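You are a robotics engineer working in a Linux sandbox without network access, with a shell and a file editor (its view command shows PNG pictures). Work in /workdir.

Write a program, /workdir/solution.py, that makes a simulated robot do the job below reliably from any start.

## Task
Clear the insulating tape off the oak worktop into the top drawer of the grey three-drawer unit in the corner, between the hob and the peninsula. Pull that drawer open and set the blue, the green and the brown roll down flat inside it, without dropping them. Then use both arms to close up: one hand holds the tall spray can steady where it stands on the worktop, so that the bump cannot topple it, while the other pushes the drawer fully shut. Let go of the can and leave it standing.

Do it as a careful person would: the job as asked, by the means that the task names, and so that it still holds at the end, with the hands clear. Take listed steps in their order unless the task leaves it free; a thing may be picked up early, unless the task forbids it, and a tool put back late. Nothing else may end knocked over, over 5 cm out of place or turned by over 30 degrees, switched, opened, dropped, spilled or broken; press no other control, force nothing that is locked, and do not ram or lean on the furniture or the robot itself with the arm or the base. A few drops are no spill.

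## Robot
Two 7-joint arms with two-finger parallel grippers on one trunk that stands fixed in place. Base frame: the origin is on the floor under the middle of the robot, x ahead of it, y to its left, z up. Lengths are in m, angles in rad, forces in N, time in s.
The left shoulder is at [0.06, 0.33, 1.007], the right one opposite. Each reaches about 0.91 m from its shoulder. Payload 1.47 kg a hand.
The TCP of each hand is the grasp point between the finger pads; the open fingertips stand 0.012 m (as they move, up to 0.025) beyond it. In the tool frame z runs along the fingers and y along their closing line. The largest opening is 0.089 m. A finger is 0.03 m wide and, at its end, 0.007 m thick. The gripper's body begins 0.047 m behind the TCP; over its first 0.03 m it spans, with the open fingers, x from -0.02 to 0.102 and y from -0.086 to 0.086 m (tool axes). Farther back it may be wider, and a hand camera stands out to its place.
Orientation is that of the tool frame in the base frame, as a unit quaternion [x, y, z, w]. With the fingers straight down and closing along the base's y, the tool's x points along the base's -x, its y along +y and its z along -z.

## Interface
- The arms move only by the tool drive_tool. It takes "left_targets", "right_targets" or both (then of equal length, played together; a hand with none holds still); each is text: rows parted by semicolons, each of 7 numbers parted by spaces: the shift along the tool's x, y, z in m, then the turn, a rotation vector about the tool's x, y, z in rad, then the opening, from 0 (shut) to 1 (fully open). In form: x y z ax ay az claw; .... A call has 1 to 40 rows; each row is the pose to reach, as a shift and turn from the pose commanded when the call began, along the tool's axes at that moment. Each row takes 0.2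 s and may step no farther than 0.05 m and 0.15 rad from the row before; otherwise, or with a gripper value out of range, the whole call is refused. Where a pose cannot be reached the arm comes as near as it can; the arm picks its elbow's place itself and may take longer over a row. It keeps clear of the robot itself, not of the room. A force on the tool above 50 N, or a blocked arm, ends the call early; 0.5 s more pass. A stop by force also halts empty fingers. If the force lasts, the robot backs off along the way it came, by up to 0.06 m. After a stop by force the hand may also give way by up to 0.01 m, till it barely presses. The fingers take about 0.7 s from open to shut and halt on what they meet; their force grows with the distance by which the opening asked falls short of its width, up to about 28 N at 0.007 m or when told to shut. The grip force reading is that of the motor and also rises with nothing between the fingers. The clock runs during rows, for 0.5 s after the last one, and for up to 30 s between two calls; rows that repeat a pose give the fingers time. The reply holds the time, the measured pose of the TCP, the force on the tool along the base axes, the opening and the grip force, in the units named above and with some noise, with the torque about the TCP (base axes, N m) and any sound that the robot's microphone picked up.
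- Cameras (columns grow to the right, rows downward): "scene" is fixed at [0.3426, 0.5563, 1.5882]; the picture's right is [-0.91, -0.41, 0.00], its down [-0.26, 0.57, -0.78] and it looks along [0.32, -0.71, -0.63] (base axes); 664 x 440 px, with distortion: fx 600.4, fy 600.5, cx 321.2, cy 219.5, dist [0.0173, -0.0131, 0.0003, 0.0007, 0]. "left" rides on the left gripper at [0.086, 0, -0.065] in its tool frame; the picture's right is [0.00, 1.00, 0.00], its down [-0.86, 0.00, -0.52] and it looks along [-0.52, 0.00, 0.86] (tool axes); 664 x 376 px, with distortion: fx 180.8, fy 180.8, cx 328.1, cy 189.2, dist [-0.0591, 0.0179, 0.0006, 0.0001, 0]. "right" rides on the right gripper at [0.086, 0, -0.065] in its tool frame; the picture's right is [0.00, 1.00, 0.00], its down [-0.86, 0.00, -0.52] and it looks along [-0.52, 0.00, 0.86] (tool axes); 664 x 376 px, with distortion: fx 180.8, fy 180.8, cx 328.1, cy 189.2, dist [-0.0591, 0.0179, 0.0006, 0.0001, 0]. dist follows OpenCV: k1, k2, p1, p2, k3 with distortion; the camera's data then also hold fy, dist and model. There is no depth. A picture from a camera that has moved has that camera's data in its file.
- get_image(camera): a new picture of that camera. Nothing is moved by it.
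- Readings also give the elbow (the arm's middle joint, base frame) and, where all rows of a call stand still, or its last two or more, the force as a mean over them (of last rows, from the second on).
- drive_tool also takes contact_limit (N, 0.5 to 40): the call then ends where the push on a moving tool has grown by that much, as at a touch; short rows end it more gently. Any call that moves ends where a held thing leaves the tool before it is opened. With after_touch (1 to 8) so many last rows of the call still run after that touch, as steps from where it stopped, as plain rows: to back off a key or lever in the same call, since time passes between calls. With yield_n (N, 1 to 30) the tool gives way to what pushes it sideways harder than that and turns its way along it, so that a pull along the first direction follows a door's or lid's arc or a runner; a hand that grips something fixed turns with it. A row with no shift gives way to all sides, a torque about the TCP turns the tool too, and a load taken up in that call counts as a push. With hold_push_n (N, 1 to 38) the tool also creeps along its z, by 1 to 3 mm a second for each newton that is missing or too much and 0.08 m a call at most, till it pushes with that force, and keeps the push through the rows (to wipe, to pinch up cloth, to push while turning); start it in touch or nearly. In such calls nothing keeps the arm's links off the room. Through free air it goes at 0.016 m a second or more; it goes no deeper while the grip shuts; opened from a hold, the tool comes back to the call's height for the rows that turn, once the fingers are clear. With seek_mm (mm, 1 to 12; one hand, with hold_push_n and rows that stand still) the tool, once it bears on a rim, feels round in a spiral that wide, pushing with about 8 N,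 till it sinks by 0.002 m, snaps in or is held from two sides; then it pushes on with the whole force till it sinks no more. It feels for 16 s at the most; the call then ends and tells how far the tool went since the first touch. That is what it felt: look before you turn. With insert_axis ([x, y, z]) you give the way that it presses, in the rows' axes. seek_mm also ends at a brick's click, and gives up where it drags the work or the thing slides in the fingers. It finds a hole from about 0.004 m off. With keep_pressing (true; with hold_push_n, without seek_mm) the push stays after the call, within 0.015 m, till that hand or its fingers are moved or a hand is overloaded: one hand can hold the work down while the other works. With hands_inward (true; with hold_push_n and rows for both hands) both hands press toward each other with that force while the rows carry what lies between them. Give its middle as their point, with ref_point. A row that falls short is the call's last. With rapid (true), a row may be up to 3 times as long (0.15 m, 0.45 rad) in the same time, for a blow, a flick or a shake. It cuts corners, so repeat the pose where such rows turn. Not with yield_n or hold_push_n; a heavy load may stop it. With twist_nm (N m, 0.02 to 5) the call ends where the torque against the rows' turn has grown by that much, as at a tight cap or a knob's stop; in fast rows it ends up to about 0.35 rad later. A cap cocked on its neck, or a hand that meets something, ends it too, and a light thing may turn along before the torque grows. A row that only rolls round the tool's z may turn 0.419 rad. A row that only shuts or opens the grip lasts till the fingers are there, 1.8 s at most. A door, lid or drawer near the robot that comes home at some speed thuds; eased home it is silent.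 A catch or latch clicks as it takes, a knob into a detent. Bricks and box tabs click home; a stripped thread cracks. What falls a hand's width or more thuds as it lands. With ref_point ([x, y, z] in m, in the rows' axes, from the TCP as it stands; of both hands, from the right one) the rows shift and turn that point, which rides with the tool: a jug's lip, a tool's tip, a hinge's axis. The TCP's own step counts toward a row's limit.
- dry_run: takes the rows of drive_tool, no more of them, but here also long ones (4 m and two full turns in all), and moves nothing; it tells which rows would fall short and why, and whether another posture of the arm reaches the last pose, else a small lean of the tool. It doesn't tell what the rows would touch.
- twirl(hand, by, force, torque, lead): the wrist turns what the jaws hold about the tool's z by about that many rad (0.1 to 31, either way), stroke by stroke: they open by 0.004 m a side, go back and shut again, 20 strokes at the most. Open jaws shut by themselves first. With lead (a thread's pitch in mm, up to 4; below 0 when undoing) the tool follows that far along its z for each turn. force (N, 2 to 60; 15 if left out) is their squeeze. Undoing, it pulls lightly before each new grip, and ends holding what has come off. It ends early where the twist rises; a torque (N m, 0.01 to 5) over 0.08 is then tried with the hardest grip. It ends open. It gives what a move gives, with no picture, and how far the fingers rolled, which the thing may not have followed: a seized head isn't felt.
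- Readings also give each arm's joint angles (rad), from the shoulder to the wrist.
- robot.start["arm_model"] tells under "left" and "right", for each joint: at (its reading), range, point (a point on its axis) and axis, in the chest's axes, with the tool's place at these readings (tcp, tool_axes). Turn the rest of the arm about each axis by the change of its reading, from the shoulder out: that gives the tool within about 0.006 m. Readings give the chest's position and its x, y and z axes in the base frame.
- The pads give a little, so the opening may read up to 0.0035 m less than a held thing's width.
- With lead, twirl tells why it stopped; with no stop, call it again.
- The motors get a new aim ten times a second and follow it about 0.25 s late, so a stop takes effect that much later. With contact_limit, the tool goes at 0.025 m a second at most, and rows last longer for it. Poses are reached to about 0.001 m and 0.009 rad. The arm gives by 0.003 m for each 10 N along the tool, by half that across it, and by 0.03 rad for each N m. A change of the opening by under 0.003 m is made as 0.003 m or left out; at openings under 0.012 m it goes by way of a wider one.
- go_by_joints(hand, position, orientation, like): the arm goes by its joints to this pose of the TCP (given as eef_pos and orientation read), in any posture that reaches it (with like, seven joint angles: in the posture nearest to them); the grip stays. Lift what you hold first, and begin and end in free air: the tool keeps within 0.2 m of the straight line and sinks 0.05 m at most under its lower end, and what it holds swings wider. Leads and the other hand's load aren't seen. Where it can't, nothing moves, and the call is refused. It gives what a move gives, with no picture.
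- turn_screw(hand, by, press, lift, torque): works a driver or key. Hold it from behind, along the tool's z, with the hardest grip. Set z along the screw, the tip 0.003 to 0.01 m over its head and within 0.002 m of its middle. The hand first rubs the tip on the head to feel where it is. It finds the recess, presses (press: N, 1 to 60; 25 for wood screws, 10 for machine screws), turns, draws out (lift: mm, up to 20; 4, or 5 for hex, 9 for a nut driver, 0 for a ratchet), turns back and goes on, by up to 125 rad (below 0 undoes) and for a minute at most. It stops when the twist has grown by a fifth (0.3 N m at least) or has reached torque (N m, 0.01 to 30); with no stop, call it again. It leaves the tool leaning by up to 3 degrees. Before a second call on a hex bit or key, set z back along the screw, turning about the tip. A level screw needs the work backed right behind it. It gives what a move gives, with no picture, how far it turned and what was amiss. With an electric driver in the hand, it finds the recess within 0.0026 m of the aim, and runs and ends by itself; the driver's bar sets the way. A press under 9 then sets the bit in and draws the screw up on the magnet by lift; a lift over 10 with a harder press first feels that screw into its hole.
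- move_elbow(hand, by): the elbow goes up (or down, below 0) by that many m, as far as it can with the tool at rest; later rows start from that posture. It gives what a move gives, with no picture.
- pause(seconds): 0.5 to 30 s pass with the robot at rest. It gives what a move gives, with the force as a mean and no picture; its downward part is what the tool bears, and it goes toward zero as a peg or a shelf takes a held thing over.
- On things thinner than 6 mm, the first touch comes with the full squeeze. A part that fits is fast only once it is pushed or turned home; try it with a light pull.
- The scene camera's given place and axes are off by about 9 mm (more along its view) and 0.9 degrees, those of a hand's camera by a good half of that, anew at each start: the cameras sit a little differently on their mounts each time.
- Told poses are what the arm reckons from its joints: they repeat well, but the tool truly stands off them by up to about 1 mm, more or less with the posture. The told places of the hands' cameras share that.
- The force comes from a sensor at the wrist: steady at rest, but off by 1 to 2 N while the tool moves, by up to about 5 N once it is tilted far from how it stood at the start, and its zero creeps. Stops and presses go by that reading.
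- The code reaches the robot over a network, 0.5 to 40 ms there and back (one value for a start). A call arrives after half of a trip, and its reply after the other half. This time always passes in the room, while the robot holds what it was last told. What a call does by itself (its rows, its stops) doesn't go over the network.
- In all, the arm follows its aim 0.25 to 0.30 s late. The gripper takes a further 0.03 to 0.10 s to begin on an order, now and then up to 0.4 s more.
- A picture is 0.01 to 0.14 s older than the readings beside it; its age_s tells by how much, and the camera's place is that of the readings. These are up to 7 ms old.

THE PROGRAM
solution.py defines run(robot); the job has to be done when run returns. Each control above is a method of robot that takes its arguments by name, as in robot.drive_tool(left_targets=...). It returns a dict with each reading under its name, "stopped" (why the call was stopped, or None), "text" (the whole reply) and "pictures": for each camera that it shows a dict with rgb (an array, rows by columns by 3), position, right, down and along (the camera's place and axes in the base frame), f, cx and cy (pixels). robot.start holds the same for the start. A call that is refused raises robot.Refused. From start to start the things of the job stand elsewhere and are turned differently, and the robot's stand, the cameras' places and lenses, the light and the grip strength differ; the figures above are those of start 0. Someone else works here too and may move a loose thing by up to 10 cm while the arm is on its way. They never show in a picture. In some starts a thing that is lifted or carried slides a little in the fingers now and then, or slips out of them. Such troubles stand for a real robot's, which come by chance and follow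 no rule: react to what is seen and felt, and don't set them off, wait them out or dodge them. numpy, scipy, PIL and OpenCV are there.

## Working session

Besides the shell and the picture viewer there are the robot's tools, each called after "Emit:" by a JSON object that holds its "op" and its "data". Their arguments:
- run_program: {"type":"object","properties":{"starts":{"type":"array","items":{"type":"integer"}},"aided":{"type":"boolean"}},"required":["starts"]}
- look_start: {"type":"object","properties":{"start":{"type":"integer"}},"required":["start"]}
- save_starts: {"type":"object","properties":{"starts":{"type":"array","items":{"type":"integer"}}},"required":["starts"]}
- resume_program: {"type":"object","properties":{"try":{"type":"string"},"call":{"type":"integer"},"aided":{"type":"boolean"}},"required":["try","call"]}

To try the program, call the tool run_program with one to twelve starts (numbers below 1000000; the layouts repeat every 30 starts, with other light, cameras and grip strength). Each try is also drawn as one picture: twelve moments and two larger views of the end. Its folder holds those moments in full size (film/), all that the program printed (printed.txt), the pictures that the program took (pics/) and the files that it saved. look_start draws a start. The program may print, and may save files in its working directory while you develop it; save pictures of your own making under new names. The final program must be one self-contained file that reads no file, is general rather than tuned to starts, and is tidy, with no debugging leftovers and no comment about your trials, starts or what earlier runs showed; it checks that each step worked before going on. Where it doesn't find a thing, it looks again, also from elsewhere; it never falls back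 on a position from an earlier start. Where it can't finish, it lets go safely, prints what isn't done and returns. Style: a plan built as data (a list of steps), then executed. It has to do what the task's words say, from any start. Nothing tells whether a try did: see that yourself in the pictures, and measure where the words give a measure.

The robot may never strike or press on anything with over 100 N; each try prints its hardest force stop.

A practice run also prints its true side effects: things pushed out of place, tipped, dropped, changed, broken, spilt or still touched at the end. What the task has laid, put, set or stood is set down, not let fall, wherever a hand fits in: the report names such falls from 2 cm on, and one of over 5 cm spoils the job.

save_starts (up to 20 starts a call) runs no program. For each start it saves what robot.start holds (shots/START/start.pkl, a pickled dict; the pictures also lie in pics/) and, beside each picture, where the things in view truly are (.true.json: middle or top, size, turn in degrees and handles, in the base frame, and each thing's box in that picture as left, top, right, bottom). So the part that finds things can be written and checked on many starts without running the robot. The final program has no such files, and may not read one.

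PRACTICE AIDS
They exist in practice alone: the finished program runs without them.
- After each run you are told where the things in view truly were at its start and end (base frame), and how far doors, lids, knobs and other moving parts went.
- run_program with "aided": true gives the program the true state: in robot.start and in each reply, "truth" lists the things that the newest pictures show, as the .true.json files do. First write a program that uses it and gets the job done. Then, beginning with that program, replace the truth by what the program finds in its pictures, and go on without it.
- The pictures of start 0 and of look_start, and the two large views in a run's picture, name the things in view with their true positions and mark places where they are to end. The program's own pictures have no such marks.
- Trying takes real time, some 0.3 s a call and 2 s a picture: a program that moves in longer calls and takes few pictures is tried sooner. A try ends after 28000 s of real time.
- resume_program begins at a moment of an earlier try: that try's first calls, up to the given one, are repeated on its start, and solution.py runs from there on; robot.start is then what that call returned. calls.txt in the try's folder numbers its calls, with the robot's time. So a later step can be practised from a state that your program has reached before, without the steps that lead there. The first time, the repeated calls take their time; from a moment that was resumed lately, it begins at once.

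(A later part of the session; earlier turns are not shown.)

```bash
cd /workdir; ls runs/007_start0 runs/007_start0/pics | head -80; cat runs/007_start0/trace.txt | cut -c1-230
```

```text
runs/007_start0:
calls.txt
film
film.png
pics
pics.pkl
printed.txt
solution.py
trace.txt

runs/007_start0/pics:
000_left.json
000_left.png
000_right.json
000_right.png
000_scene.json
000_scene.png
001_scene.json
001_scene.png
002_left.json
002_left.png
003_right.json
003_right.png
013_right.json
013_right.png
038_right.json
038_right.png
039_scene.json
039_scene.png
040_left.json
040_left.png
041_right.json
041_right.png
052_left.json
052_left.png
056_left.json
056_left.png
059_left.json
059_left.png
062_left.json
062_left.png
065_left.json
065_left.png
068_left.json
068_left.png
074_left.json
074_left.png
075_scene.json
075_scene.png
076_left.json
076_left.png
077_right.json
077_right.png
084_right.json
084_right.png
088_right.json
088_right.png
091_right.json
091_right.png
094_right.json
094_right.png
096_right.json
096_right.png
099_right.json
099_right.png
104_right.json
104_right.png
105_scene.json
105_scene.png
106_left.json
106_left.png
107_right.json
107_right.png
114_right.json
114_right.png
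117_right.json
117_right.png
121_right.json
121_right.png
123_right.json
[    0] == look over the worktop
[    2] == pull the drawer open by its knob
[    5] l t1.9 loc[-0.192, 0.359, 1.246] e[-0.1, 0.2, -0.1] F[-0.1, 0.1, 0.3] w0.0889 q[0.78, -0.4, -0.18, 1.61, -0.18, 1.88, -1.62]  
[    8] l t3.7 loc[-0.222, 0.444, 1.266] e[-0.4, 0.3, 0.2] F[0.5, 0.1, 0.1] w0.0889 q[0.76, -0.59, -0.2, 1.69, -0.33, 1.96, -0.74]  
[   10] l t5.5 loc[-0.262, 0.526, 1.275] e[-0.1, 0.2, -0.2] F[0.4, 0.1, 0.2] w0.0889 q[0.75, -0.79, -0.2, 1.76, -0.48, 2.03, 0.15]  
[   13] l t7.2 loc[-0.31, 0.6, 1.274] e[-0.6, 0.1, 0.1] F[0.4, -0.1, 0.1] w0.0889 q[0.64, -0.98, -0.18, 1.85, -0.6, 2.08, 0.99]  
[   17] r t9.4 loc[-0.042, -0.043, 1.102] e[0.0, 0.1, -0.1] F[0.0, -0.2, 0.5] w0.0889 q[0.96, -0.35, -0.3, 2.22, -1.01, 1.19, -1.66]  
[   19] r t10.9 loc[-0.072, 0.032, 0.88] e[-0.3, -0.3, -0.6] F[-0.1, 0.2, 0.5] w0.0889 q[0.78, -0.08, -0.21, 2.57, -1.75, 0.52, -0.94]  
[   21] r t12.4 loc[-0.072, 0.0, 0.778] e[-0.2, 0.4, -0.5] F[0.3, 0.0, 0.3] w0.0889 q[0.48, 0.2, -0.02, 2.53, -2.36, 0.47, -0.39]  
[   24] r t13.7 loc[-0.027, -0.001, 0.78] e[0.3, -0.6, 0.6] F[-0.1, 0.5, 0.0] w0.0889 q[0.44, 0.29, -0.04, 2.39, -2.39, 0.41, -0.42]  
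[   25] r t14.6 loc[-0.027, -0.001, 0.78] e[0.3, -0.3, 0.3] F[-0.3, 0.3, 0.0] w0.0648 q[0.44, 0.29, -0.04, 2.39, -2.39, 0.41, -0.42]  
[   29] r t16.8 loc[0.004, 0.0, 0.779] e[-18.7, 0.2, 0.3] F[-0.9, 0.0, 0.8] w0.0648 q[0.41, 0.36, -0.05, 2.28, -2.38, 0.37, -0.45] stopped in row 3 (right hand): the force on the tool changed by as much as was asked; the commanded
[   31] r t17.7 loc[-0.002, 0.0, 0.779] e[-0.0, 0.0, -0.3] F[-0.1, 0.7, 0.0] w0.0648 q[0.41, 0.35, -0.04, 2.31, -2.39, 0.38, -0.44]  
[   36] r t19.7 loc[-0.002, -0.0, 0.779] e F[0.3, 0.5, 0.2] w0.0336 q[0.41, 0.35, -0.04, 2.31, -2.39, 0.38, -0.44]  
[   46] r t23.4 loc[-0.19, 0.0, 0.779] e F[3.3, 1.6, 1.7] w0.0336 q[0.59, -0.05, 0.13, 2.88, -2.14, 0.61, -0.35]  
[   50] r t25.0 loc[-0.19, 0.0, 0.779] e[0.0, 0.0, 0.0] F[-0.1, 0.1, 0.2] w0.0651 q[0.59, -0.05, 0.13, 2.88, -2.14, 0.61, -0.35]  
[   52] r t26.3 loc[-0.216, 0.0, 0.823] e[-0.3, 0.2, -0.4] F[0.6, 0.1, 0.6] w0.0651 q[0.6, -0.35, 0.16, 2.99, -1.83, 0.49, -0.66]  
[   52] == draw the drawer wide
[   60] r t30.0 loc[-0.216, 0.001, 0.822] e[-0.3, 0.2, -0.3] F[0.2, 0.0, 0.0] w0.0 q[0.6, -0.35, 0.16, 2.99, -1.83, 0.49, -0.66]  
[   62] r t31.4 loc[-0.187, 0.067, 0.903] e[-0.0, -0.0, 0.1] F[-0.3, -0.2, 0.1] w0.0 q[0.67, -0.45, 0.06, 2.85, -1.35, 0.36, -1.29]  
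[   66] r t33.8 loc[-0.11, 0.001, 0.952] e[-0.3, -0.2, -0.5] F[-0.2, 0.1, 0.3] w0.0 q[0.78, -0.19, -0.33, 2.28, -0.07, 1.04, -2.66]  
[   67] r t34.5 loc[-0.11, 0.001, 0.953] e[0.1, -0.1, 0.4] F[-0.3, 0.0, 0.4] w0.0 q[0.78, -0.18, -0.33, 2.26, -0.07, 1.05, -2.66]  
[   74] r t38.7 loc[-0.11, 0.001, 0.862] e[-0.5, -0.4, 0.0] F[-0.1, 0.5, 0.3] w0.0 q[0.77, -0.03, -0.34, 2.4, -0.02, 0.78, -2.7]  
[   81] r t41.2 loc[-0.217, 0.001, 0.863] e[1.3, 0.1, 0.3] F[3.8, -0.6, 1.0] w0.0 q[0.78, -0.36, -0.22, 2.72, -0.11, 0.78, -2.48]  
[   82] r t42.0 loc[-0.205, 0.002, 0.862] e[-0.6, 0.2, -0.7] F[-0.1, 0.2, 0.0] w0.0 q[0.78, -0.32, -0.24, 2.69, -0.11, 0.78, -2.51]  
[   85] r t43.3 loc[-0.206, 0.001, 0.952] e[-0.6, -0.4, 0.2] F[-0.2, -0.1, -0.2] w0.0 q[0.78, -0.48, -0.21, 2.53, -0.11, 1.09, -2.5]  
[   85] == look for room in the drawer
[   87] r t44.8 loc[-0.206, 0.001, 0.952] e[-0.1, -0.1, 0.1] F[-0.1, 0.2, -0.1] w0.0889 q[0.78, -0.48, -0.21, 2.53, -0.11, 1.09, -2.5]  
[   90] r t46.8 loc[-0.181, -0.023, 0.997] e[-0.4, -0.3, 0.0] F[-0.3, 0.2, -0.1] w0.0889 q[0.64, -0.61, -0.18, 2.53, -0.08, 1.06, -1.32]  
[   93] r t48.9 loc[-0.164, -0.053, 1.044] e[0.2, -0.1, 0.2] F[0.0, -0.3, 0.2] w0.0889 q[0.5, -0.74, -0.15, 2.54, -0.06, 1.03, -0.15]  
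[   93] == set the blue roll in the drawer
[  103] r t54.3 loc[-0.309, -0.293, 1.232] e[-0.1, 0.1, -0.3] F[-0.2, -0.2, 0.2] w0.0889 q[0.27, -0.66, -0.2, 1.81, 2.67, -1.58, -2.47]  
[  106] r t56.0 loc[-0.216, -0.446, 1.403] e[0.0, -0.4, 0.3] F[-0.3, 0.1, 0.7] w0.0889 q[0.3, -0.79, -0.26, 1.9, 1.88, -0.84, -1.85]  
[  108] r t57.8 loc[-0.191, -0.372, 1.56] e[-0.0, 0.5, -0.2] F[0.1, 0.0, 0.2] w0.0889 q[0.26, -0.9, -0.3, 1.98, 1.19, -0.06, -1.28]  
[  110] r t59.4 loc[-0.175, -0.255, 1.458] e[-0.1, -0.4, 0.0] F[0.1, -0.1, 0.6] w0.0889 q[0.28, -1.03, -0.37, 2.08, 0.36, 0.69, -0.62]  
[  113] r t61.2 loc[-0.246, -0.347, 1.224] e[0.1, -0.3, -0.7] F[-0.1, 0.2, 0.5] w0.0889 q[0.26, -1.15, -0.43, 2.19, -0.44, 1.42, 0.0]  
[  136] l t73.0 loc[0.082, 0.083, 1.15] e[-0.4, 0.1, -0.1] F[0.8, -0.5, 0.3] w0.0889 q[0.79, 0.5, -0.39, 1.06, 0.5, 1.19, 0.13]  
[  138] l t74.2 loc[0.234, 0.197, 1.016] e[0.0, 0.1, 0.7] F[0.7, 0.6, 0.9] w0.0889 q[0.66, 0.88, -0.58, 0.87, 0.49, 1.03, -0.11]  
[  139] l t75.0 loc[0.234, 0.197, 1.015] e[0.0, 0.2, 0.1] F[0.7, -0.2, 0.0] w0.0889 q[0.66, 0.87, -0.58, 0.88, 0.48, 1.03, -0.11]  
[  144] l t78.7 loc[0.252, 0.191, 0.938] e[-0.4, 0.0, -0.3] F[1.0, -0.2, 0.0] w0.0889 q[0.64, 0.99, -0.53, 0.89, 0.5, 0.89, -0.12]  
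[  148] l t80.5 loc[0.252, 0.191, 0.939] e[-0.2, 0.0, 0.0] F[1.1, 0.0, 0.1] w0.0616 q[0.64, 0.99, -0.53, 0.89, 0.5, 0.89, -0.13]  
[  155] l t83.1 loc[0.252, 0.192, 0.973] e[0.7, 0.6, -1.1] F[0.9, -0.3, -0.5] w0.0616 q[0.61, 0.98, -0.53, 0.79, 0.48, 0.99, -0.1]  
[  158] l t84.3 loc[0.238, 0.167, 0.975] e[0.1, 0.1, 0.6] F[1.0, 0.0, -0.3] w0.0616 q[0.61, 0.95, -0.45, 0.82, 0.5, 0.98, -0.3]  
[  172] l t90.9 loc[-0.093, -0.164, 0.974] e[-1.2, -0.3, -0.2] F[0.9, -0.4, -0.1] w0.0616 q[1.33, 0.78, -0.46, 1.13, 0.31, 0.84, 0.04]  
[  190] l t99.0 loc[-0.086, -0.153, 0.787] e[0.3, 0.6, -0.1] F[1.1, -0.2, -0.1] w0.0616 q[1.29, 0.99, -0.36, 1.31, 0.4, 0.45, -0.04]  
[  196] l t101.2 loc[-0.086, -0.153, 0.756] e[-0.0, 0.0, 11.8] F[0.9, -0.2, 0.5] w0.0616 q[1.27, 1.04, -0.34, 1.29, 0.41, 0.4, -0.04] stopped in row 2 (left hand): the force on the tool changed by as much as was asked; the command
[  198] l t102.2 loc[-0.086, -0.153, 0.756] e[0.0, 0.1, -0.1] F[1.0, -0.4, 0.1] w0.0756 q[1.27, 1.04, -0.34, 1.29, 0.41, 0.4, -0.04]  
[  200] l t103.6 loc[-0.086, -0.154, 0.787] e[-0.2, -0.2, -0.1] F[1.0, -0.5, 0.1] w0.0756 q[1.28, 0.99, -0.35, 1.31, 0.39, 0.44, -0.04]  
[  204] l t106.5 loc[-0.092, -0.163, 0.974] e[-0.1, 0.8, -0.5] F[1.0, -0.4, 0.0] w0.0756 q[1.3, 0.77, -0.42, 1.13, 0.27, 0.83, 0.05]  
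[  205] == set the green roll in the drawer
[  209] l t107.7 loc[-0.092, -0.163, 0.974] e[-0.2, 0.0, -0.1] F[1.0, -0.2, -0.2] w0.0886 q[1.3, 0.77, -0.42, 1.13, 0.27, 0.83, 0.05]  
[  211] l t109.3 loc[0.017, 0.3, 1.21] e[-0.0, 0.6, -0.2] F[0.9, -0.2, 0.1] w0.0886 q[0.82, -0.06, -0.43, 1.54, -0.06, 1.25, 0.13]  
[  215] l t111.8 loc[-0.25, 0.646, 1.244] e[0.0, -0.8, 0.0] F[0.6, 0.2, 0.0] w0.0889 q[0.2, -0.88, -0.33, 1.95, -0.36, 1.67, 0.19]  
[  231] r t119.9 loc[0.029, -0.169, 1.283] e[1.2, 0.8, -1.2] F[-0.2, 0.4, 0.2] w0.0889 q[0.21, -0.19, -0.09, 1.57, -0.28, 1.22, -0.04]  
[  235] r t122.5 loc[0.241, 0.058, 1.031] e[0.1, -1.2, 1.5] F[0.0, -0.1, 0.6] w0.0889 q[0.17, 0.75, 0.22, 0.95, -0.1, 1.0, -0.11]  
[  238] r t124.1 loc[0.24, 0.06, 1.028] e[-0.5, 0.7, -1.4] F[-0.2, 0.0, 0.4] w0.0889 q[0.18, 0.75, 0.22, 0.96, -0.1, 1.0, -0.11]  
[  244] r t128.3 loc[0.258, 0.067, 0.939] e[1.0, -0.2, 0.1] F[-0.4, -0.1, 0.0] w0.0889 q[0.18, 0.87, 0.2, 1.02, -0.11, 0.82, -0.1]  
[  248] r t130.0 loc[0.258, 0.067, 0.939] e[0.5, -0.2, 0.2] F[-0.2, 0.1, 0.0] w0.0616 q[0.18, 0.86, 0.2, 1.02, -0.11, 0.82, -0.1]  
[  253] r t131.9 loc[0.258, 0.067, 0.974] e[-0.1, 0.1, -0.2] F[0.3, 0.2, -0.2] w0.0616 q[0.19, 0.86, 0.2, 0.94, -0.11, 0.92, -0.11]  
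[  261] r t135.6 loc[0.155, -0.011, 0.983] e[-0.4, 0.2, 0.3] F[0.1, 0.0, -0.2] w0.0616 q[-0.23, 0.83, 0.62, 0.97, -0.0, 1.44, -1.55]  
[  271] r t140.2 loc[-0.126, -0.131, 0.974] e[-0.7, -0.2, -0.2] F[-0.3, -0.2, -0.1] w0.0616 q[-0.86, -0.1, 0.78, 2.08, 0.29, 1.52, -2.67]  
[  288] r t148.3 loc[-0.154, -0.134, 0.787] e[1.1, 0.2, -0.4] F[-0.2, 0.2, -0.3] w0.0616 q[-0.85, 0.23, 0.81, 2.42, 0.1, 0.93, -2.6]  
[  294] r t150.5 loc[-0.155, -0.134, 0.757] e[0.2, -0.0, 11.7] F[-0.4, -0.3, 0.9] w0.0616 q[-0.81, 0.33, 0.76, 2.43, 0.03, 0.84, -2.56] stopped in row 2 (right hand): the force on the tool changed by as much as was asked; the comm
[  296] r t151.4 loc[-0.155, -0.134, 0.757] e[0.0, 0.0, 0.0] F[-0.3, -0.2, 0.0] w0.0763 q[-0.81, 0.33, 0.76, 2.43, 0.03, 0.84, -2.56]  
[  298] r t152.8 loc[-0.155, -0.134, 0.787] e[0.2, -0.0, -0.0] F[-0.4, -0.1, 0.2] w0.0763 q[-0.85, 0.23, 0.81, 2.42, 0.11, 0.93, -2.6]  
[  301] r t155.7 loc[-0.126, -0.132, 0.974] e[-0.0, -0.9, -0.0] F[0.1, -0.1, -0.2] w0.0763 q[-0.86, -0.1, 0.78, 2.08, 0.29, 1.52, -2.67]  
[  302] == set the brown roll in the drawer
[  316] r t161.6 loc[-0.126, -0.131, 0.975] e[-0.1, 0.4, 0.1] F[0.0, -0.1, 0.0] w0.0812 q[-0.86, -0.1, 0.78, 2.08, 0.29, 1.52, -2.66]  
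[  319] r t163.2 loc[-0.035, -0.131, 0.993] e[0.1, 0.5, -0.1] F[-0.3, 0.4, -0.3] w0.0812 q[-0.63, 0.09, 0.67, 1.86, 0.09, 1.4, -1.86]  
[  321] r t164.9 loc[0.059, -0.119, 1.007] e[0.7, -0.2, 0.2] F[-0.2, 0.5, 0.3] w0.0812 q[-0.46, 0.27, 0.61, 1.64, -0.1, 1.26, -1.06]  
[  323] r t166.5 loc[0.149, -0.089, 1.013] e[0.6, -0.2, -0.2] F[-0.5, 0.1, 0.1] w0.0812 q[-0.26, 0.46, 0.53, 1.42, -0.3, 1.14, -0.26]  
[  325] r t168.2 loc[0.225, -0.039, 1.013] e[0.0, 0.2, -0.7] F[0.0, 0.3, 0.0] w0.0812 q[-0.09, 0.64, 0.48, 1.21, -0.49, 0.99, 0.54]  
[  327] r t169.0 loc[0.225, -0.039, 1.014] e[-0.1, 0.2, 0.4] F[0.0, 0.2, 0.2] w0.0812 q[-0.09, 0.64, 0.48, 1.21, -0.49, 0.99, 0.54]  
[  332] r t172.6 loc[0.241, -0.041, 0.938] e[0.4, -0.1, -0.2] F[-0.1, 0.1, 0.6] w0.0812 q[-0.08, 0.74, 0.42, 1.26, -0.54, 0.85, 0.57]  
[  336] r t174.3 loc[0.241, -0.041, 0.939] e[0.3, -0.0, 0.2] F[-0.2, 0.1, 0.3] w0.0619 q[-0.08, 0.74, 0.42, 1.26, -0.54, 0.85, 0.57]  
[  340] r t176.2 loc[0.241, -0.041, 0.974] e[-0.3, 0.1, 0.2] F[0.2, 0.3, 0.1] w0.0619 q[-0.07, 0.71, 0.44, 1.2, -0.51, 0.93, 0.54]  
[  346] r t179.4 loc[0.057, -0.096, 1.038] e[-1.0, -0.3, -0.6] F[0.0, 0.2, 0.1] w0.0619 q[-0.2, -0.01, 0.41, 1.97, -0.32, 0.88, 0.82]  
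[  352] r t181.8 loc[-0.066, -0.094, 0.973] e[0.4, 0.9, -0.8] F[-0.2, 0.1, -0.3] w0.0619 q[-0.24, -0.25, 0.56, 2.31, -0.32, 0.97, 1.51]  
[  368] r t189.9 loc[-0.079, -0.082, 0.787] e[1.0, 0.8, 0.1] F[0.2, 0.0, 0.1] w0.0619 q[-0.24, 0.19, 0.57, 2.46, -0.94, 0.65, 2.15]  
[  374] r t192.0 loc[-0.079, -0.083, 0.756] e[0.5, 0.4, 11.8] F[-0.5, 0.2, 1.3] w0.0619 q[-0.2, 0.29, 0.52, 2.44, -1.08, 0.63, 2.27] stopped in row 2 (right hand): the force on the tool changed by as much as was asked; the command
[  375] r t193.0 loc[-0.079, -0.083, 0.756] e[0.0, -0.1, -0.1] F[-0.1, 0.2, 0.7] w0.0756 q[-0.2, 0.29, 0.52, 2.44, -1.08, 0.63, 2.27]  
[  377] r t194.3 loc[-0.08, -0.084, 0.786] e[-0.7, -0.5, -0.4] F[-0.2, 0.1, 0.1] w0.0756 q[-0.22, 0.19, 0.56, 2.46, -0.94, 0.64, 2.15]  
[  381] r t197.3 loc[-0.066, -0.095, 0.975] e[0.3, 0.1, 0.6] F[0.0, 0.3, 0.2] w0.0756 q[-0.2, -0.25, 0.52, 2.31, -0.34, 0.98, 1.52]  
[  382] == hold the spray can
[  383] r t198.4 loc[-0.066, -0.095, 0.975] e[0.0, -0.1, 0.3] F[0.2, 0.2, 0.4] w0.0889 q[-0.2, -0.25, 0.52, 2.31, -0.34, 0.98, 1.52]  
[  386] r t200.2 loc[-0.291, -0.32, 1.307] e[-0.8, -0.3, 0.1] F[-0.2, 0.4, 0.4] w0.0889 q[-0.41, -0.69, 0.05, 1.7, -0.31, 1.86, 0.83]  
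[  393] l t202.9 loc[-0.035, 0.62, 1.255] e[-0.4, 1.0, 0.4] F[1.7, 0.8, 0.1] w0.0886 q[0.29, -0.48, -0.16, 2.09, -1.16, 1.15, -0.36]  
[  395] l t204.6 loc[0.078, 0.331, 1.074] e[-0.8, -0.3, -0.1] F[2.9, 0.2, -0.1] w0.0889 q[0.39, -0.08, 0.02, 2.24, -1.99, 0.64, -0.9]  
[  398] l t206.2 loc[0.079, 0.332, 1.075] e[0.2, 1.1, 0.5] F[2.9, 0.2, 0.2] w0.0886 q[0.39, -0.08, 0.02, 2.23, -1.99, 0.64, -0.9]  
[  400] l t207.9 loc[0.131, 0.341, 1.054] e[0.4, 0.0, -0.4] F[3.0, 0.2, -0.1] w0.0886 q[0.35, 0.09, -0.01, 2.08, -2.09, 0.6, -0.83]  
[  403] l t209.9 loc[0.182, 0.351, 1.034] e[-0.0, 0.7, -0.2] F[2.9, 0.2, 0.0] w0.0886 q[0.31, 0.26, -0.03, 1.91, -2.15, 0.56, -0.78]  
[  407] l t211.6 loc[0.182, 0.35, 1.034] e[0.2, -0.7, -0.0] F[2.7, 0.3, 0.0] w0.0655 q[0.31, 0.26, -0.03, 1.91, -2.15, 0.56, -0.78]  
[  407] == push the drawer shut
[  430] r t219.1 loc[-0.29, -0.32, 1.307] e[0.0, 0.2, 0.1] F[0.0, 0.2, 0.4] w0.0 q[-0.41, -0.69, 0.05, 1.7, -0.31, 1.87, 0.83]  
[  434] r t220.7 loc[-0.245, -0.066, 1.113] e[0.1, 0.3, -0.1] F[-0.1, 0.2, 0.5] w0.0 q[-0.08, -0.57, 0.4, 2.07, 0.06, 1.82, 0.15]  
[  438] r t222.4 loc[-0.447, 0.043, 0.95] e[-0.4, 0.1, 0.0] F[-0.5, -0.3, 0.5] w0.0 q[0.21, -0.46, 0.77, 2.43, 0.44, 1.77, -0.55]  
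[  443] r t224.5 loc[-0.306, 0.101, 0.844] e[-0.4, 0.2, -0.0] F[-0.4, 0.3, 0.3] w0.0 q[0.71, 0.23, 0.7, 2.31, -0.71, 1.43, -1.19]  
[  448] r t226.1 loc[-0.304, 0.055, 0.812] e[0.2, 0.3, -0.4] F[0.0, 0.2, 0.5] w0.0 q[0.87, 0.44, 0.84, 2.8, -1.47, 1.7, -1.58]  
[  451] r t227.4 loc[-0.279, 0.054, 0.813] e[0.1, -0.2, 0.3] F[-0.2, 0.0, 0.4] w0.0 q[0.81, 0.4, 0.8, 2.82, -1.57, 1.66, -1.61]  
[  468] r t232.4 loc[-0.027, 0.055, 0.812] e[-1.8, 0.3, -0.8] F[-4.3, 1.2, 1.2] w0.0 q[0.39, 0.44, 0.34, 2.53, -2.4, 1.31, -1.81]  
[  476] r t234.7 loc[0.005, 0.053, 0.812] e[-11.3, -1.1, -0.6] F[-0.4, 0.1, 0.3] w0.0 q[0.37, 0.48, 0.3, 2.44, -2.45, 1.26, -1.83] stopped in row 2 (right hand): the force on the tool changed by as much as was asked; the commanded
[  479] r t235.8 loc[-0.056, 0.055, 0.814] e[-0.4, 0.2, 1.1] F[0.1, 0.3, 0.6] w0.0 q[0.44, 0.4, 0.36, 2.59, -2.33, 1.35, -1.79]  
[  479] == let go of the can
[  481] l t237.0 loc[0.182, 0.35, 1.034] e[-0.3, -0.2, -0.0] F[2.9, 0.2, -0.1] w0.0889 q[0.31, 0.26, -0.03, 1.91, -2.15, 0.56, -0.78]  
[  485] l t239.9 loc[0.078, 0.33, 1.074] e[-0.3, -0.3, 0.4] F[3.0, 0.2, -0.1] w0.0889 q[0.38, -0.08, 0.03, 2.23, -1.99, 0.64, -0.9]  
[  485] == draw both hands back
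[  488] l t241.7 loc[-0.048, 0.642, 1.288] e[-0.3, 0.6, 0.3] F[1.6, 0.9, -0.2] w0.0889 q[0.11, -0.42, -0.01, 1.98, -1.15, 1.26, -0.11]  
[  491] l t244.2 loc[-0.291, 0.618, 1.303] e[0.9, 0.0, -0.3] F[0.7, 0.4, 0.1] w0.0889 q[-0.2, -0.76, -0.03, 1.74, -0.3, 1.86, 0.67]  
[  495] r t246.3 loc[-0.055, 0.055, 0.813] e[0.2, 0.3, 0.4] F[0.1, 0.4, 0.5] w0.0889 q[0.44, 0.4, 0.36, 2.59, -2.33, 1.35, -1.79]  
[  496] r t247.8 loc[-0.044, 0.084, 1.034] e[0.2, 0.1, 0.3] F[0.1, 0.2, 0.6] w0.0889 q[0.62, -0.04, 0.29, 2.57, -2.15, 1.37, -1.14]  
[  499] r t249.8 loc[-0.083, -0.217, 1.234] e[-0.7, -0.0, 0.3] F[0.4, 0.2, 0.2] w0.0889 q[0.51, -0.45, 0.02, 2.26, -1.41, 1.62, 0.01]  
[  502] r t251.9 loc[-0.259, -0.334, 1.242] e[0.0, -0.2, 0.3] F[0.4, -0.2, 0.4] w0.0889 q[0.42, -0.86, -0.27, 1.96, -0.67, 1.86, 1.14]  
```

View /workdir/runs/007_start0/film.png

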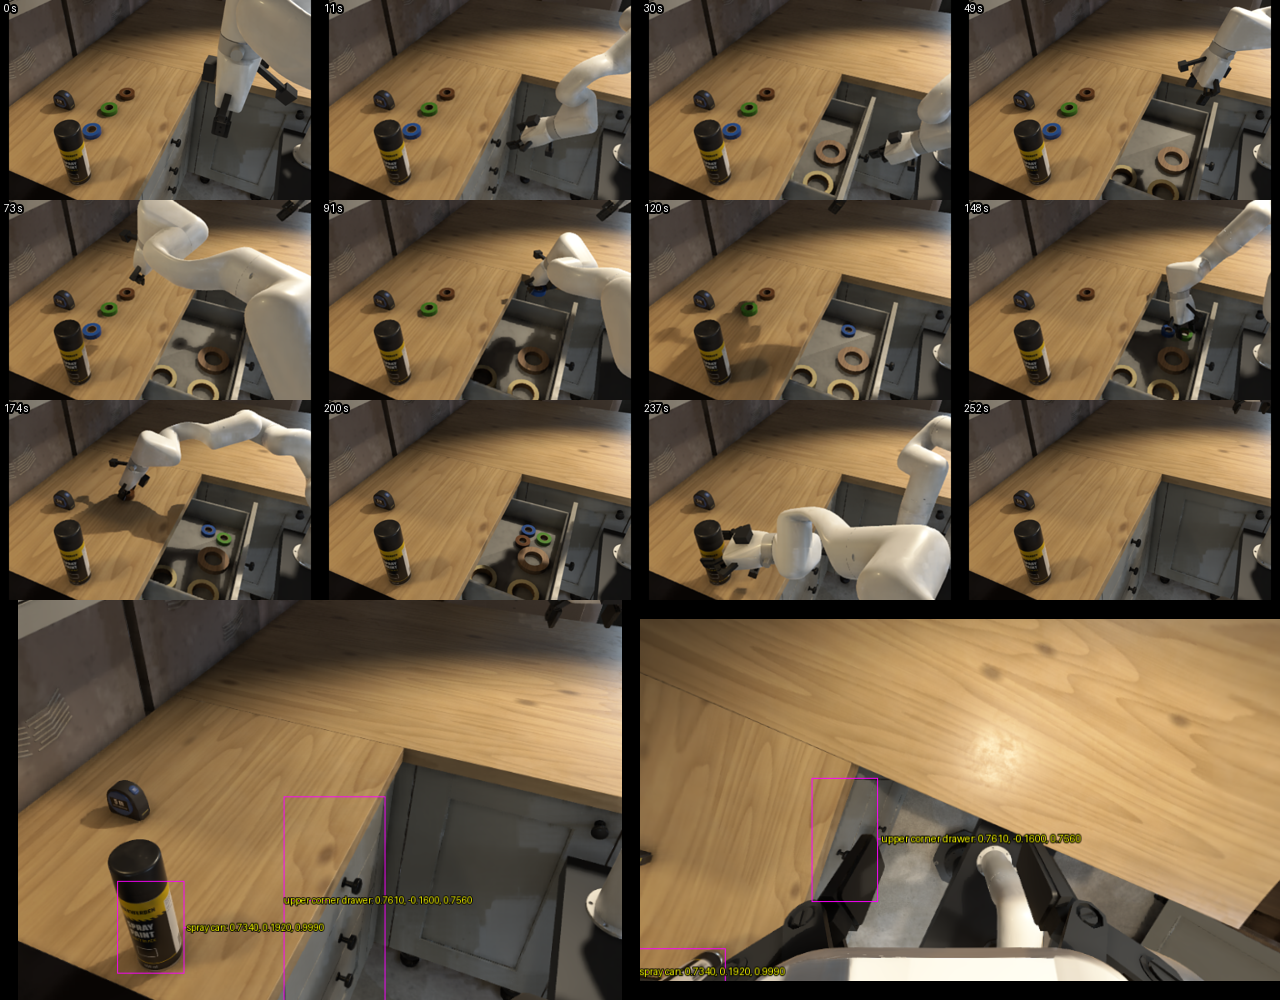

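Emit:
{"op": "run_program", "data": {"starts": [22,1,10,13,8,4], "aided": true}}

```text
start 22: the program ran to its end; ended at 64 s after 46 calls; force stops 0; side effects: none; picture: runs/008_start22/film.png
truly, at the start (base frame, m): upper corner drawer middle [0.812, -0.21, 0.756], slid to 0.0 (shut 0.0, open 0.42); blue insulating tape middle [0.868, -0.027, 0.919], turned 110.0 degrees; green insulating tape middle [0.85, -0.117, 0.92], turned 180.0 degrees; brown insulating tape middle [0.858, -0.229, 0.919], turned -114.0 degrees; spray can middle [0.645, -0.101, 0.999], turned -141.0 degrees; lid middle [0.645, -0.101, 1.083], turned -141.0 degrees
truly, at the end (base frame, m): upper corner drawer middle [0.532, -0.21, 0.756], slid to 0.2799 (shut 0.0, open 0.42); blue insulating tape middle [0.868, -0.027, 0.919], turned 110.0 degrees; upper corner drawer top [0.593, -0.21, 0.728], turned -90.0 degrees; green insulating tape middle [0.85, -0.117, 0.92], turned 180.0 degrees; brown insulating tape middle [0.858, -0.229, 0.919], turned -114.0 degrees; spray can middle [0.645, -0.101, 0.999], turned -141.0 degrees
truly, parts that move: upper corner drawer slides from 0 (shut) to 420 (open) mm: 0 at the start, 0 to 279.9 on the way, 279.9 at the end; medium corner drawer slides from 0 (shut) to 420 (open) mm: 0 at the start, 0 to 0 on the way, 0 at the end
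DBG panel deeper -0.0010263013794239231
Stopped: the blue roll could not be picked up. Not done: set the blue roll in the drawer; set the green roll in the drawer; set the brown roll in the drawer; hold the spray can; push the drawer shut; let go of the can; draw both hands back.

start 1: the program ran to its end; ended at 202 s after 126 calls; force stops 0; side effects: none; picture: runs/008_start1/film.png
truly, at the start (base frame, m): upper corner drawer middle [0.687, 0.39, 0.756], slid to 0.0 (shut 0.0, open 0.42); blue insulating tape middle [0.549, 0.571, 0.919], turned -27.0 degrees; green insulating tape middle [0.645, 0.508, 0.919], turned -64.0 degrees; brown insulating tape middle [0.735, 0.384, 0.919], turned 106.0 degrees; spray can middle [0.392, 0.464, 0.999], turned 46.0 degrees; lid middle [0.392, 0.464, 1.083], turned 46.0 degrees
truly, at the end (base frame, m): upper corner drawer middle [0.687, 0.39, 0.756], slid to 0.0 (shut 0.0, open 0.42); spray can middle [0.393, 0.464, 0.999], turned 46.0 degrees; lid middle [0.393, 0.464, 1.083], turned 46.0 degrees
truly, parts that move: upper corner drawer slides from 0 (shut) to 420 (open) mm: 0 at the start, 0 to 259.1 on the way, 0 at the end; narrow peninsula cupboard door turns from 0 (shut) to 88 (open) degrees: 0 at the start, 0 to 0 on the way, 0 at the end; medium corner drawer slides from 0 (shut) to 420 (open) mm: 0 at the start, 0 to 0 on the way, 0 at the end; hob zone four key slides from 0 (shut) to 2 (open) mm: -0 at the start, -0 to -0 on the way, -0 at the end; hob zone three key slides from 0 (shut) to 2 (open) mm: -0 at the start, -0 to -0 on the way, -0 at the end
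DBG panel deeper -0.0016920248857587965
DBG touched True [ 7.95299606e-04  2.61658346e-05 -5.00128588e-04]
DBG touched True [-0.00122042  0.00242351  0.00289994]
DBG touched True [ 6.41262379e-04  4.83975457e-04 -9.95334860e-05]
DBG pushed 10 True -0.0003571732627297262
Done.

start 10: the program ran to its end; ended at 134 s after 85 calls; force stops 0; side effects: none; picture: runs/008_start10/film.png
truly, at the start (base frame, m): upper corner drawer middle [0.811, -0.21, 0.756], slid to 0.0 (shut 0.0, open 0.42); blue insulating tape middle [0.868, 0.0, 0.919], turned 180.0 degrees; green insulating tape middle [0.869, -0.099, 0.92], turned -155.0 degrees; brown insulating tape middle [0.849, -0.231, 0.919], turned -35.0 degrees; spray can middle [0.933, 0.174, 0.999], turned 59.0 degrees
truly, at the end (base frame, m): upper corner drawer middle [0.531, -0.21, 0.756], slid to 0.2807 (shut 0.0, open 0.42); blue insulating tape middle [0.498, -0.381, 0.738], turned 109.0 degrees; upper corner drawer top [0.592, -0.21, 0.728], turned -90.0 degrees; green insulating tape middle [0.934, -0.084, 0.92], turned -159.0 degrees; brown insulating tape middle [0.849, -0.231, 0.919], turned -35.0 degrees; spray can middle [0.933, 0.174, 0.999], turned 59.0 degrees
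truly, parts that move: upper corner drawer slides from 0 (shut) to 420 (open) mm: 0 at the start, 0 to 280.7 on the way, 280.7 at the end; medium corner drawer slides from 0 (shut) to 420 (open) mm: 0 at the start, 0 to 0 on the way, 0 at the end; hob zone four key slides from 0 (shut) to 2 (open) mm: -0 at the start, -0 to -0 on the way, -0 at the end; narrow peninsula cupboard door turns from 0 (shut) to 88 (open) degrees: 0 at the start, 0 to 0 on the way, 0 at the end
DBG panel deeper -0.001531222954958427
DBG touched True [ 8.44076514e-04 -1.00490038e-04  9.00252029e-06]
DBG missed green True 0.0888
Stopped: the green roll could not be picked up. Not done: set the green roll in the drawer; set the brown roll in the drawer; hold the spray can; push the drawer shut; let go of the can; draw both hands back.

start 13: the program ran to its end; ended at 209 s after 127 calls; force stops 0; side effects: none; picture: runs/008_start13/film.png
truly, at the start (base frame, m): upper corner drawer middle [0.722, 0.496, 0.756], slid to 0.0 (shut 0.0, open 0.42); blue insulating tape middle [0.602, 0.659, 0.919], turned -170.0 degrees; green insulating tape middle [0.662, 0.576, 0.919], turned 167.0 degrees; brown insulating tape middle [0.757, 0.483, 0.919], turned 8.0 degrees; spray can middle [0.496, 0.772, 0.999], turned -155.0 degrees
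truly, at the end (base frame, m): upper corner drawer middle [0.722, 0.496, 0.756], slid to 0.0 (shut 0.0, open 0.42); spray can middle [0.496, 0.772, 0.999], turned -155.0 degrees; lid middle [0.496, 0.772, 1.083], turned -155.0 degrees
truly, parts that move: upper corner drawer slides from 0 (shut) to 420 (open) mm: 0 at the start, 0 to 282.9 on the way, 0 at the end; medium corner drawer slides from 0 (shut) to 420 (open) mm: 0 at the start, 0 to 0 on the way, 0 at the end; narrow peninsula cupboard door turns from 0 (shut) to 88 (open) degrees: 0 at the start, 0 to 0 on the way, 0 at the end; hob zone four key slides from 0 (shut) to 2 (open) mm: -0 at the start, -0 to -0 on the way, -0 at the end; hob zone three key slides from 0 (shut) to 2 (open) mm: -0 at the start, -0 to -0 on the way, -0 at the end; hob zone two key slides from 0 (shut) to 2 (open) mm: -0 at the start, -0 to -0 on the way, -0 at the end
DBG panel deeper -0.0021738600732706566
DBG touched True [ 5.64927174e-04 -1.53851326e-04  9.88771221e-05]
DBG touched True [ 7.63963021e-04 -2.27079214e-04  1.06133979e-06]
DBG touched True [-0.00212541  0.00101873  0.02950297]
DBG pushed 10 True -0.0007697533905945732
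Done.

start 8: the program ran to its end; ended at 192 s after 110 calls; force stops 0; side effects: none; picture: runs/008_start8/film.png
truly, at the start (base frame, m): upper corner drawer middle [0.687, 0.461, 0.756], slid to 0.0 (shut 0.0, open 0.42); blue insulating tape middle [0.543, 0.641, 0.919], turned -112.0 degrees; green insulating tape middle [0.61, 0.572, 0.919], turned -117.0 degrees; brown insulating tape middle [0.742, 0.432, 0.919], turned -174.0 degrees; spray can middle [0.614, 0.698, 0.999], turned -136.0 degrees; lid middle [0.614, 0.698, 1.083], turned -136.0 degrees
truly, at the end (base frame, m): upper corner drawer middle [0.504, 0.278, 0.756], slid to 0.2586 (shut 0.0, open 0.42); blue insulating tape middle [0.574, 0.101, 0.738], turned 165.0 degrees; upper corner drawer top [0.547, 0.321, 0.728], turned -45.0 degrees; green insulating tape middle [0.561, 0.174, 0.738], turned -51.0 degrees; brown insulating tape middle [0.742, 0.431, 0.92], turned -174.0 degrees; spray can middle [0.614, 0.698, 0.999], turned -136.0 degrees; lid middle [0.614, 0.698, 1.083], turned -136.0 degrees; tape measure middle [0.792, 0.693, 0.943], turned -135.0 degrees; roll of masking tape middle [0.445, 0.437, 0.741], turned 129.0 degrees
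truly, parts that move: upper corner drawer slides from 0 (shut) to 420 (open) mm: 0 at the start, 0 to 258.7 on the way, 258.6 at the end; medium corner drawer slides from 0 (shut) to 420 (open) mm: 0 at the start, 0 to 0 on the way, 0 at the end; narrow peninsula cupboard door turns from 0 (shut) to 88 (open) degrees: 0 at the start, 0 to 0 on the way, 0 at the end; hob zone four key slides from 0 (shut) to 2 (open) mm: -0 at the start, -0 to -0 on the way, -0 at the end
DBG panel deeper -0.00113763600562352
DBG touched True [-9.57077182e-04 -7.86845611e-05 -3.02005524e-04]
DBG touched True [-0.00038735  0.00023897 -0.00010016]
DBG no carry
DBG no carry
Stopped: the brown roll could not be picked up. Not done: set the brown roll in the drawer; hold the spray can; push the drawer shut; let go of the can; draw both hands back.

start 4: the program ran to its end; ended at 217 s after 127 calls; force stops 0; side effects: none; picture: runs/008_start4/film.png
truly, at the start (base frame, m): upper corner drawer middle [0.758, 0.39, 0.756], slid to 0.0 (shut 0.0, open 0.42); blue insulating tape middle [0.632, 0.535, 0.919], turned -17.0 degrees; green insulating tape middle [0.737, 0.476, 0.919], turned -87.0 degrees; brown insulating tape middle [0.816, 0.403, 0.919], turned 99.0 degrees; spray can middle [0.573, 0.644, 0.999], turned -156.0 degrees; lid middle [0.573, 0.644, 1.083], turned -156.0 degrees; hob zone four key middle [0.23, 0.76, 0.915], slid to -0.0 (shut 0.0, open 0.002)
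truly, at the end (base frame, m): upper corner drawer middle [0.758, 0.39, 0.756], slid to 0.0 (shut 0.0, open 0.42); spray can middle [0.573, 0.643, 0.999], turned -157.0 degrees; lid middle [0.573, 0.643, 1.083], turned -157.0 degrees; hob zone four key middle [0.23, 0.76, 0.915], slid to -0.0 (shut 0.0, open 0.002)
truly, parts that move: upper corner drawer slides from 0 (shut) to 420 (open) mm: 0 at the start, 0 to 283.5 on the way, 0 at the end; hob zone four key slides from 0 (shut) to 2 (open) mm: -0 at the start, -0 to -0 on the way, -0 at the end; medium corner drawer slides from 0 (shut) to 420 (open) mm: 0 at the start, 0 to 0 on the way, 0 at the end; hob zone three key slides from 0 (shut) to 2 (open) mm: -0 at the start, -0 to -0 on the way, -0 at the end; narrow peninsula cupboard door turns from 0 (shut) to 88 (open) degrees: 0 at the start, 0 to 0 on the way, 0 at the end
DBG panel deeper -0.0016060121845728158
DBG refused it found no way there; nothing moved
DBG touched True [ 0.00011421 -0.00047655  0.00010015]
DBG touched True [ 4.39105441e-04  2.62222559e-06 -2.00381771e-04]
DBG touched True [-0.00034106 -0.00098909 -0.0005996 ]
DBG pushed 10 True -0.0013509887736346798
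Done.
```

```bash
cd /workdir; sed -n '/set the green/,$p' runs/008_start10/trace.txt | cut -c1-200; echo; sed -n '/set the brown/,/hold the/p' runs/008_start13/trace.txt | cut -c1-200; echo; sed -n '/set the blue/,$p' runs/008_start22/trace.txt | cut -c1-200; echo;  sed -n '/set the brown/,$p' runs/008_start8/trace.txt | cut -c1-200
```

```text
[  214] == set the green roll in the drawer
[  218] l t101.6 loc[-0.109, -0.182, 0.973] e[-0.0, -0.3, 0.1] F[0.1, 0.0, -0.2] w0.0885 q[0.61, 1.17, 0.88, 0.79, -0.36, 0.7, -0.61]  
[  223] l t104.3 loc[-0.061, 0.168, 1.224] e[-0.2, -1.5, -1.0] F[-0.1, -0.1, 0.1] w0.0885 q[0.58, 0.18, 0.29, 1.29, -0.52, 1.31, 0.18]  
[  226] l t106.5 loc[-0.134, 0.459, 1.321] e[0.1, -0.8, 0.0] F[-0.1, -0.3, 0.1] w0.0885 q[0.54, -0.32, 0.0, 1.54, -0.58, 1.62, 0.56]  
[  229] l t107.9 loc[-0.296, 0.702, 1.277] e[0.1, -0.3, -0.1] F[0.0, -0.3, 0.0] w0.0885 q[0.56, -0.82, -0.33, 1.79, -0.67, 1.92, 0.96]  
[  248] r t117.1 loc[-0.029, -0.054, 1.227] e[-0.7, -0.2, 0.1] F[-0.9, 0.1, 0.3] w0.0888 q[0.4, -0.1, -0.26, 1.52, 0.01, 1.35, 0.3]  
[  251] r t119.1 loc[0.244, 0.097, 1.024] e[-0.9, 0.5, 0.3] F[-0.7, 0.5, 0.5] w0.0888 q[0.44, 0.83, -0.36, 0.98, 0.53, 0.75, -0.44]  
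[  254] r t120.7 loc[0.245, 0.096, 1.023] e[0.6, -0.7, -0.9] F[-0.9, 0.4, 0.4] w0.0888 q[0.44, 0.84, -0.36, 0.97, 0.54, 0.75, -0.44]  
[  261] r t124.9 loc[0.271, 0.11, 0.94] e[-0.5, 0.4, 0.7] F[-1.1, 0.5, 0.6] w0.0888 q[0.4, 1.04, -0.31, 0.83, 0.55, 0.67, -0.43]  
[  264] r t125.7 loc[0.271, 0.11, 0.94] e[-0.3, 0.3, 0.3] F[-1.2, 0.4, 0.6] w0.0888 q[0.4, 1.04, -0.31, 0.83, 0.55, 0.67, -0.43]  
[  266] r t127.1 loc[0.245, 0.097, 1.024] e[0.7, -0.3, 0.1] F[-1.1, 0.4, 0.3] w0.0888 q[0.42, 0.83, -0.33, 0.97, 0.51, 0.75, -0.43]  
[  273] r t129.4 loc[0.203, -0.149, 1.268] e[-0.6, -1.1, 0.3] F[-2.3, 0.5, 0.8] w0.0888 q[0.11, 0.3, -0.06, 1.46, 1.2, -0.01, -1.23]  
[  277] r t131.8 loc[-0.044, -0.331, 1.375] e[0.5, 0.6, -1.0] F[-2.8, -0.4, 0.6] w0.0888 q[0.05, -0.17, -0.08, 1.61, 1.9, -0.63, -1.91]  
[  280] r t133.4 loc[-0.3, -0.283, 1.283] e[0.4, 0.3, -0.2] F[-2.1, -0.7, 0.8] w0.0888 q[0.02, -0.63, -0.12, 1.75, 2.64, -1.26, -2.64]  

[  262] == set the brown roll in the drawer
[  276] l t125.5 loc[-0.101, -0.105, 0.971] e[0.3, 0.5, -0.2] F[-0.2, 0.2, 0.3] w0.0887 q[-0.52, 0.28, 0.92, 1.8, -0.36, 1.19, -1.44]  
[  279] l t127.7 loc[0.215, -0.028, 1.026] e[-0.3, 0.2, -0.2] F[-0.2, -0.1, 0.4] w0.0887 q[-0.68, 0.65, 0.78, 1.23, -0.63, 1.14, -2.56]  
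[  281] l t128.6 loc[0.215, -0.028, 1.026] e[-0.3, 0.2, -0.1] F[-0.3, -0.1, 0.4] w0.0887 q[-0.68, 0.65, 0.78, 1.23, -0.63, 1.14, -2.56]  
[  287] l t132.7 loc[0.232, -0.033, 0.938] e[0.0, 0.2, 0.2] F[-0.2, 0.0, 0.6] w0.0883 q[-0.68, 0.77, 0.74, 1.3, -0.73, 0.98, -2.49]  
[  291] l t134.5 loc[0.231, -0.033, 0.939] e[-0.7, 0.2, 0.4] F[-0.5, 0.2, 0.2] w0.0612 q[-0.68, 0.77, 0.74, 1.3, -0.72, 0.99, -2.5]  
[  297] l t136.5 loc[0.231, -0.034, 0.974] e[0.4, -0.3, 0.0] F[-0.3, -0.2, -0.3] w0.0612 q[-0.66, 0.74, 0.76, 1.23, -0.69, 1.07, -2.53]  
[  304] l t139.9 loc[0.06, -0.16, 0.975] e[-0.6, -0.2, -0.5] F[0.2, 0.4, -0.3] w0.0612 q[-0.62, 0.63, 0.96, 1.52, -0.69, 0.96, -2.68]  
[  312] l t142.9 loc[-0.127, -0.168, 0.974] e[-0.4, 0.2, -0.6] F[-0.1, 0.1, 0.1] w0.0612 q[-0.78, 0.34, 1.25, 1.96, -0.56, 0.8, -2.6]  
[  333] l t151.3 loc[-0.087, -0.188, 0.787] e[-1.7, 1.5, 0.7] F[-5.5, 4.1, 3.6] w0.0612 q[-0.4, 0.73, 0.76, 1.91, -1.03, 0.53, -2.33]  
[  337] l t152.3 loc[-0.088, -0.188, 0.786] e[-2.1, 1.0, 41.5] F[-2.8, 2.2, 0.3] w0.0612 q[-0.4, 0.73, 0.76, 1.91, -1.03, 0.53, -2.33] stopped in row 1 (left hand): the force on the tool changed by as
[  340] l t153.3 loc[-0.087, -0.188, 0.784] e[0.3, 0.8, -1.7] F[-3.0, 3.2, -2.1] w0.0756 q[-0.39, 0.73, 0.75, 1.9, -1.02, 0.54, -2.33]  
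[  343] l t154.1 loc[-0.087, -0.189, 0.784] e[-1.5, 0.7, -2.5] F[-7.3, 4.5, -2.7] w0.076 q[-0.39, 0.73, 0.75, 1.89, -1.02, 0.55, -2.34]  
[  349] l t157.3 loc[-0.127, -0.169, 0.977] e[0.9, -1.1, 3.0] F[-0.1, 0.1, 0.3] w0.076 q[-0.76, 0.32, 1.22, 1.96, -0.52, 0.8, -2.62]  
[  350] == hold the spray can

[  103] == set the blue roll in the drawer
[  110] r t51.0 loc[-0.359, -0.25, 1.301] e[-0.3, -0.2, 0.5] F[-0.7, -0.6, 0.2] w0.0887 q[0.38, -0.96, -0.28, 1.75, -0.37, 1.93, 0.13]  

[  270] == set the brown roll in the drawer
[  285] l t136.5 loc[-0.075, -0.133, 0.973] e[0.4, -0.1, 0.0] F[-0.3, 0.0, -0.2] w0.0884 q[0.42, 0.37, -0.03, 1.53, -0.17, 1.4, 2.31]  
[  288] l t139.1 loc[0.019, 0.061, 1.179] e[0.0, 0.6, 0.6] F[-0.1, -0.2, -0.1] w0.0884 q[0.14, -0.17, -0.17, 1.64, -0.06, 1.53, 0.85]  
[  292] l t141.5 loc[-0.03, 0.285, 1.293] e[0.0, 0.2, 0.4] F[0.0, -0.2, -0.3] w0.0884 q[-0.08, -0.72, -0.36, 1.77, 0.03, 1.65, -0.59]  
[  310] l t149.6 loc[0.229, -0.049, 1.011] e[-0.7, 0.5, 0.1] F[-0.4, -0.1, 0.1] w0.0884 q[-0.03, 0.52, -0.23, 1.3, 0.26, 1.08, -0.52]  
[  314] l t151.3 loc[0.229, -0.05, 1.011] e[0.5, -0.3, -0.0] F[-0.1, -0.1, -0.1] w0.0884 q[-0.02, 0.53, -0.23, 1.3, 0.26, 1.08, -0.51]  
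[  319] l t154.8 loc[0.235, -0.058, 0.937] e[0.0, 0.3, -0.7] F[0.0, -0.2, 0.0] w0.0884 q[-0.03, 0.6, -0.21, 1.4, 0.28, 0.91, -0.54]  
[  323] l t156.6 loc[0.235, -0.058, 0.938] e[-0.2, 0.0, 0.5] F[-0.2, -0.1, 0.2] w0.062 q[-0.03, 0.59, -0.21, 1.4, 0.28, 0.91, -0.54]  
[  327] l t158.1 loc[0.235, -0.058, 0.938] e[-0.1, 0.0, 0.3] F[-0.1, -0.1, -0.1] w0.0888 q[-0.03, 0.6, -0.21, 1.4, 0.28, 0.91, -0.54]  
[  329] l t159.5 loc[0.23, -0.049, 1.011] e[0.3, 0.3, -0.1] F[0.0, 0.1, -0.1] w0.0888 q[-0.04, 0.53, -0.22, 1.29, 0.25, 1.08, -0.51]  
[  346] l t166.6 loc[-0.028, 0.301, 1.252] e[-0.7, 0.5, 0.1] F[0.3, 0.2, -0.2] w0.0888 q[-0.44, -0.65, 0.02, 1.86, -0.23, 1.68, 0.75]  
[  377] l t178.7 loc[0.071, 0.07, 1.216] e[0.6, 0.2, -0.6] F[-0.2, 0.2, 0.3] w0.0888 q[-1.45, -0.57, 1.09, 1.66, 0.08, 1.33, 0.39]  
[  380] l t180.8 loc[0.212, -0.049, 1.05] e[0.2, -0.2, -0.0] F[0.0, 0.0, 0.0] w0.0888 q[-2.48, -0.57, 2.09, 1.46, 0.52, 1.0, -0.05]  
[  382] l t181.6 loc[0.212, -0.049, 1.05] e[0.2, 0.1, -0.4] F[-0.1, 0.2, 0.0] w0.0888 q[-2.48, -0.57, 2.08, 1.46, 0.52, 1.0, -0.05]  
[  389] l t186.7 loc[0.233, -0.057, 0.939] e[-0.2, 0.9, 0.4] F[-0.2, 0.0, 0.2] w0.0888 q[-2.57, -0.72, 2.21, 1.55, 0.66, 0.78, -0.14]  
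[  394] l t188.5 loc[0.233, -0.057, 0.939] e[-0.0, 0.2, 0.3] F[0.1, 0.0, 0.0] w0.0616 q[-2.57, -0.72, 2.21, 1.55, 0.66, 0.78, -0.14]  
[  397] l t190.0 loc[0.233, -0.057, 0.939] e[-0.0, 0.1, 0.2] F[0.0, 0.0, -0.2] w0.0888 q[-2.57, -0.72, 2.21, 1.55, 0.66, 0.78, -0.14]  
[  399] l t191.6 loc[0.212, -0.049, 1.051] e[-0.1, -0.6, 0.3] F[0.2, -0.4, -0.1] w0.0888 q[-2.47, -0.57, 2.08, 1.46, 0.52, 1.0, -0.05]  
```

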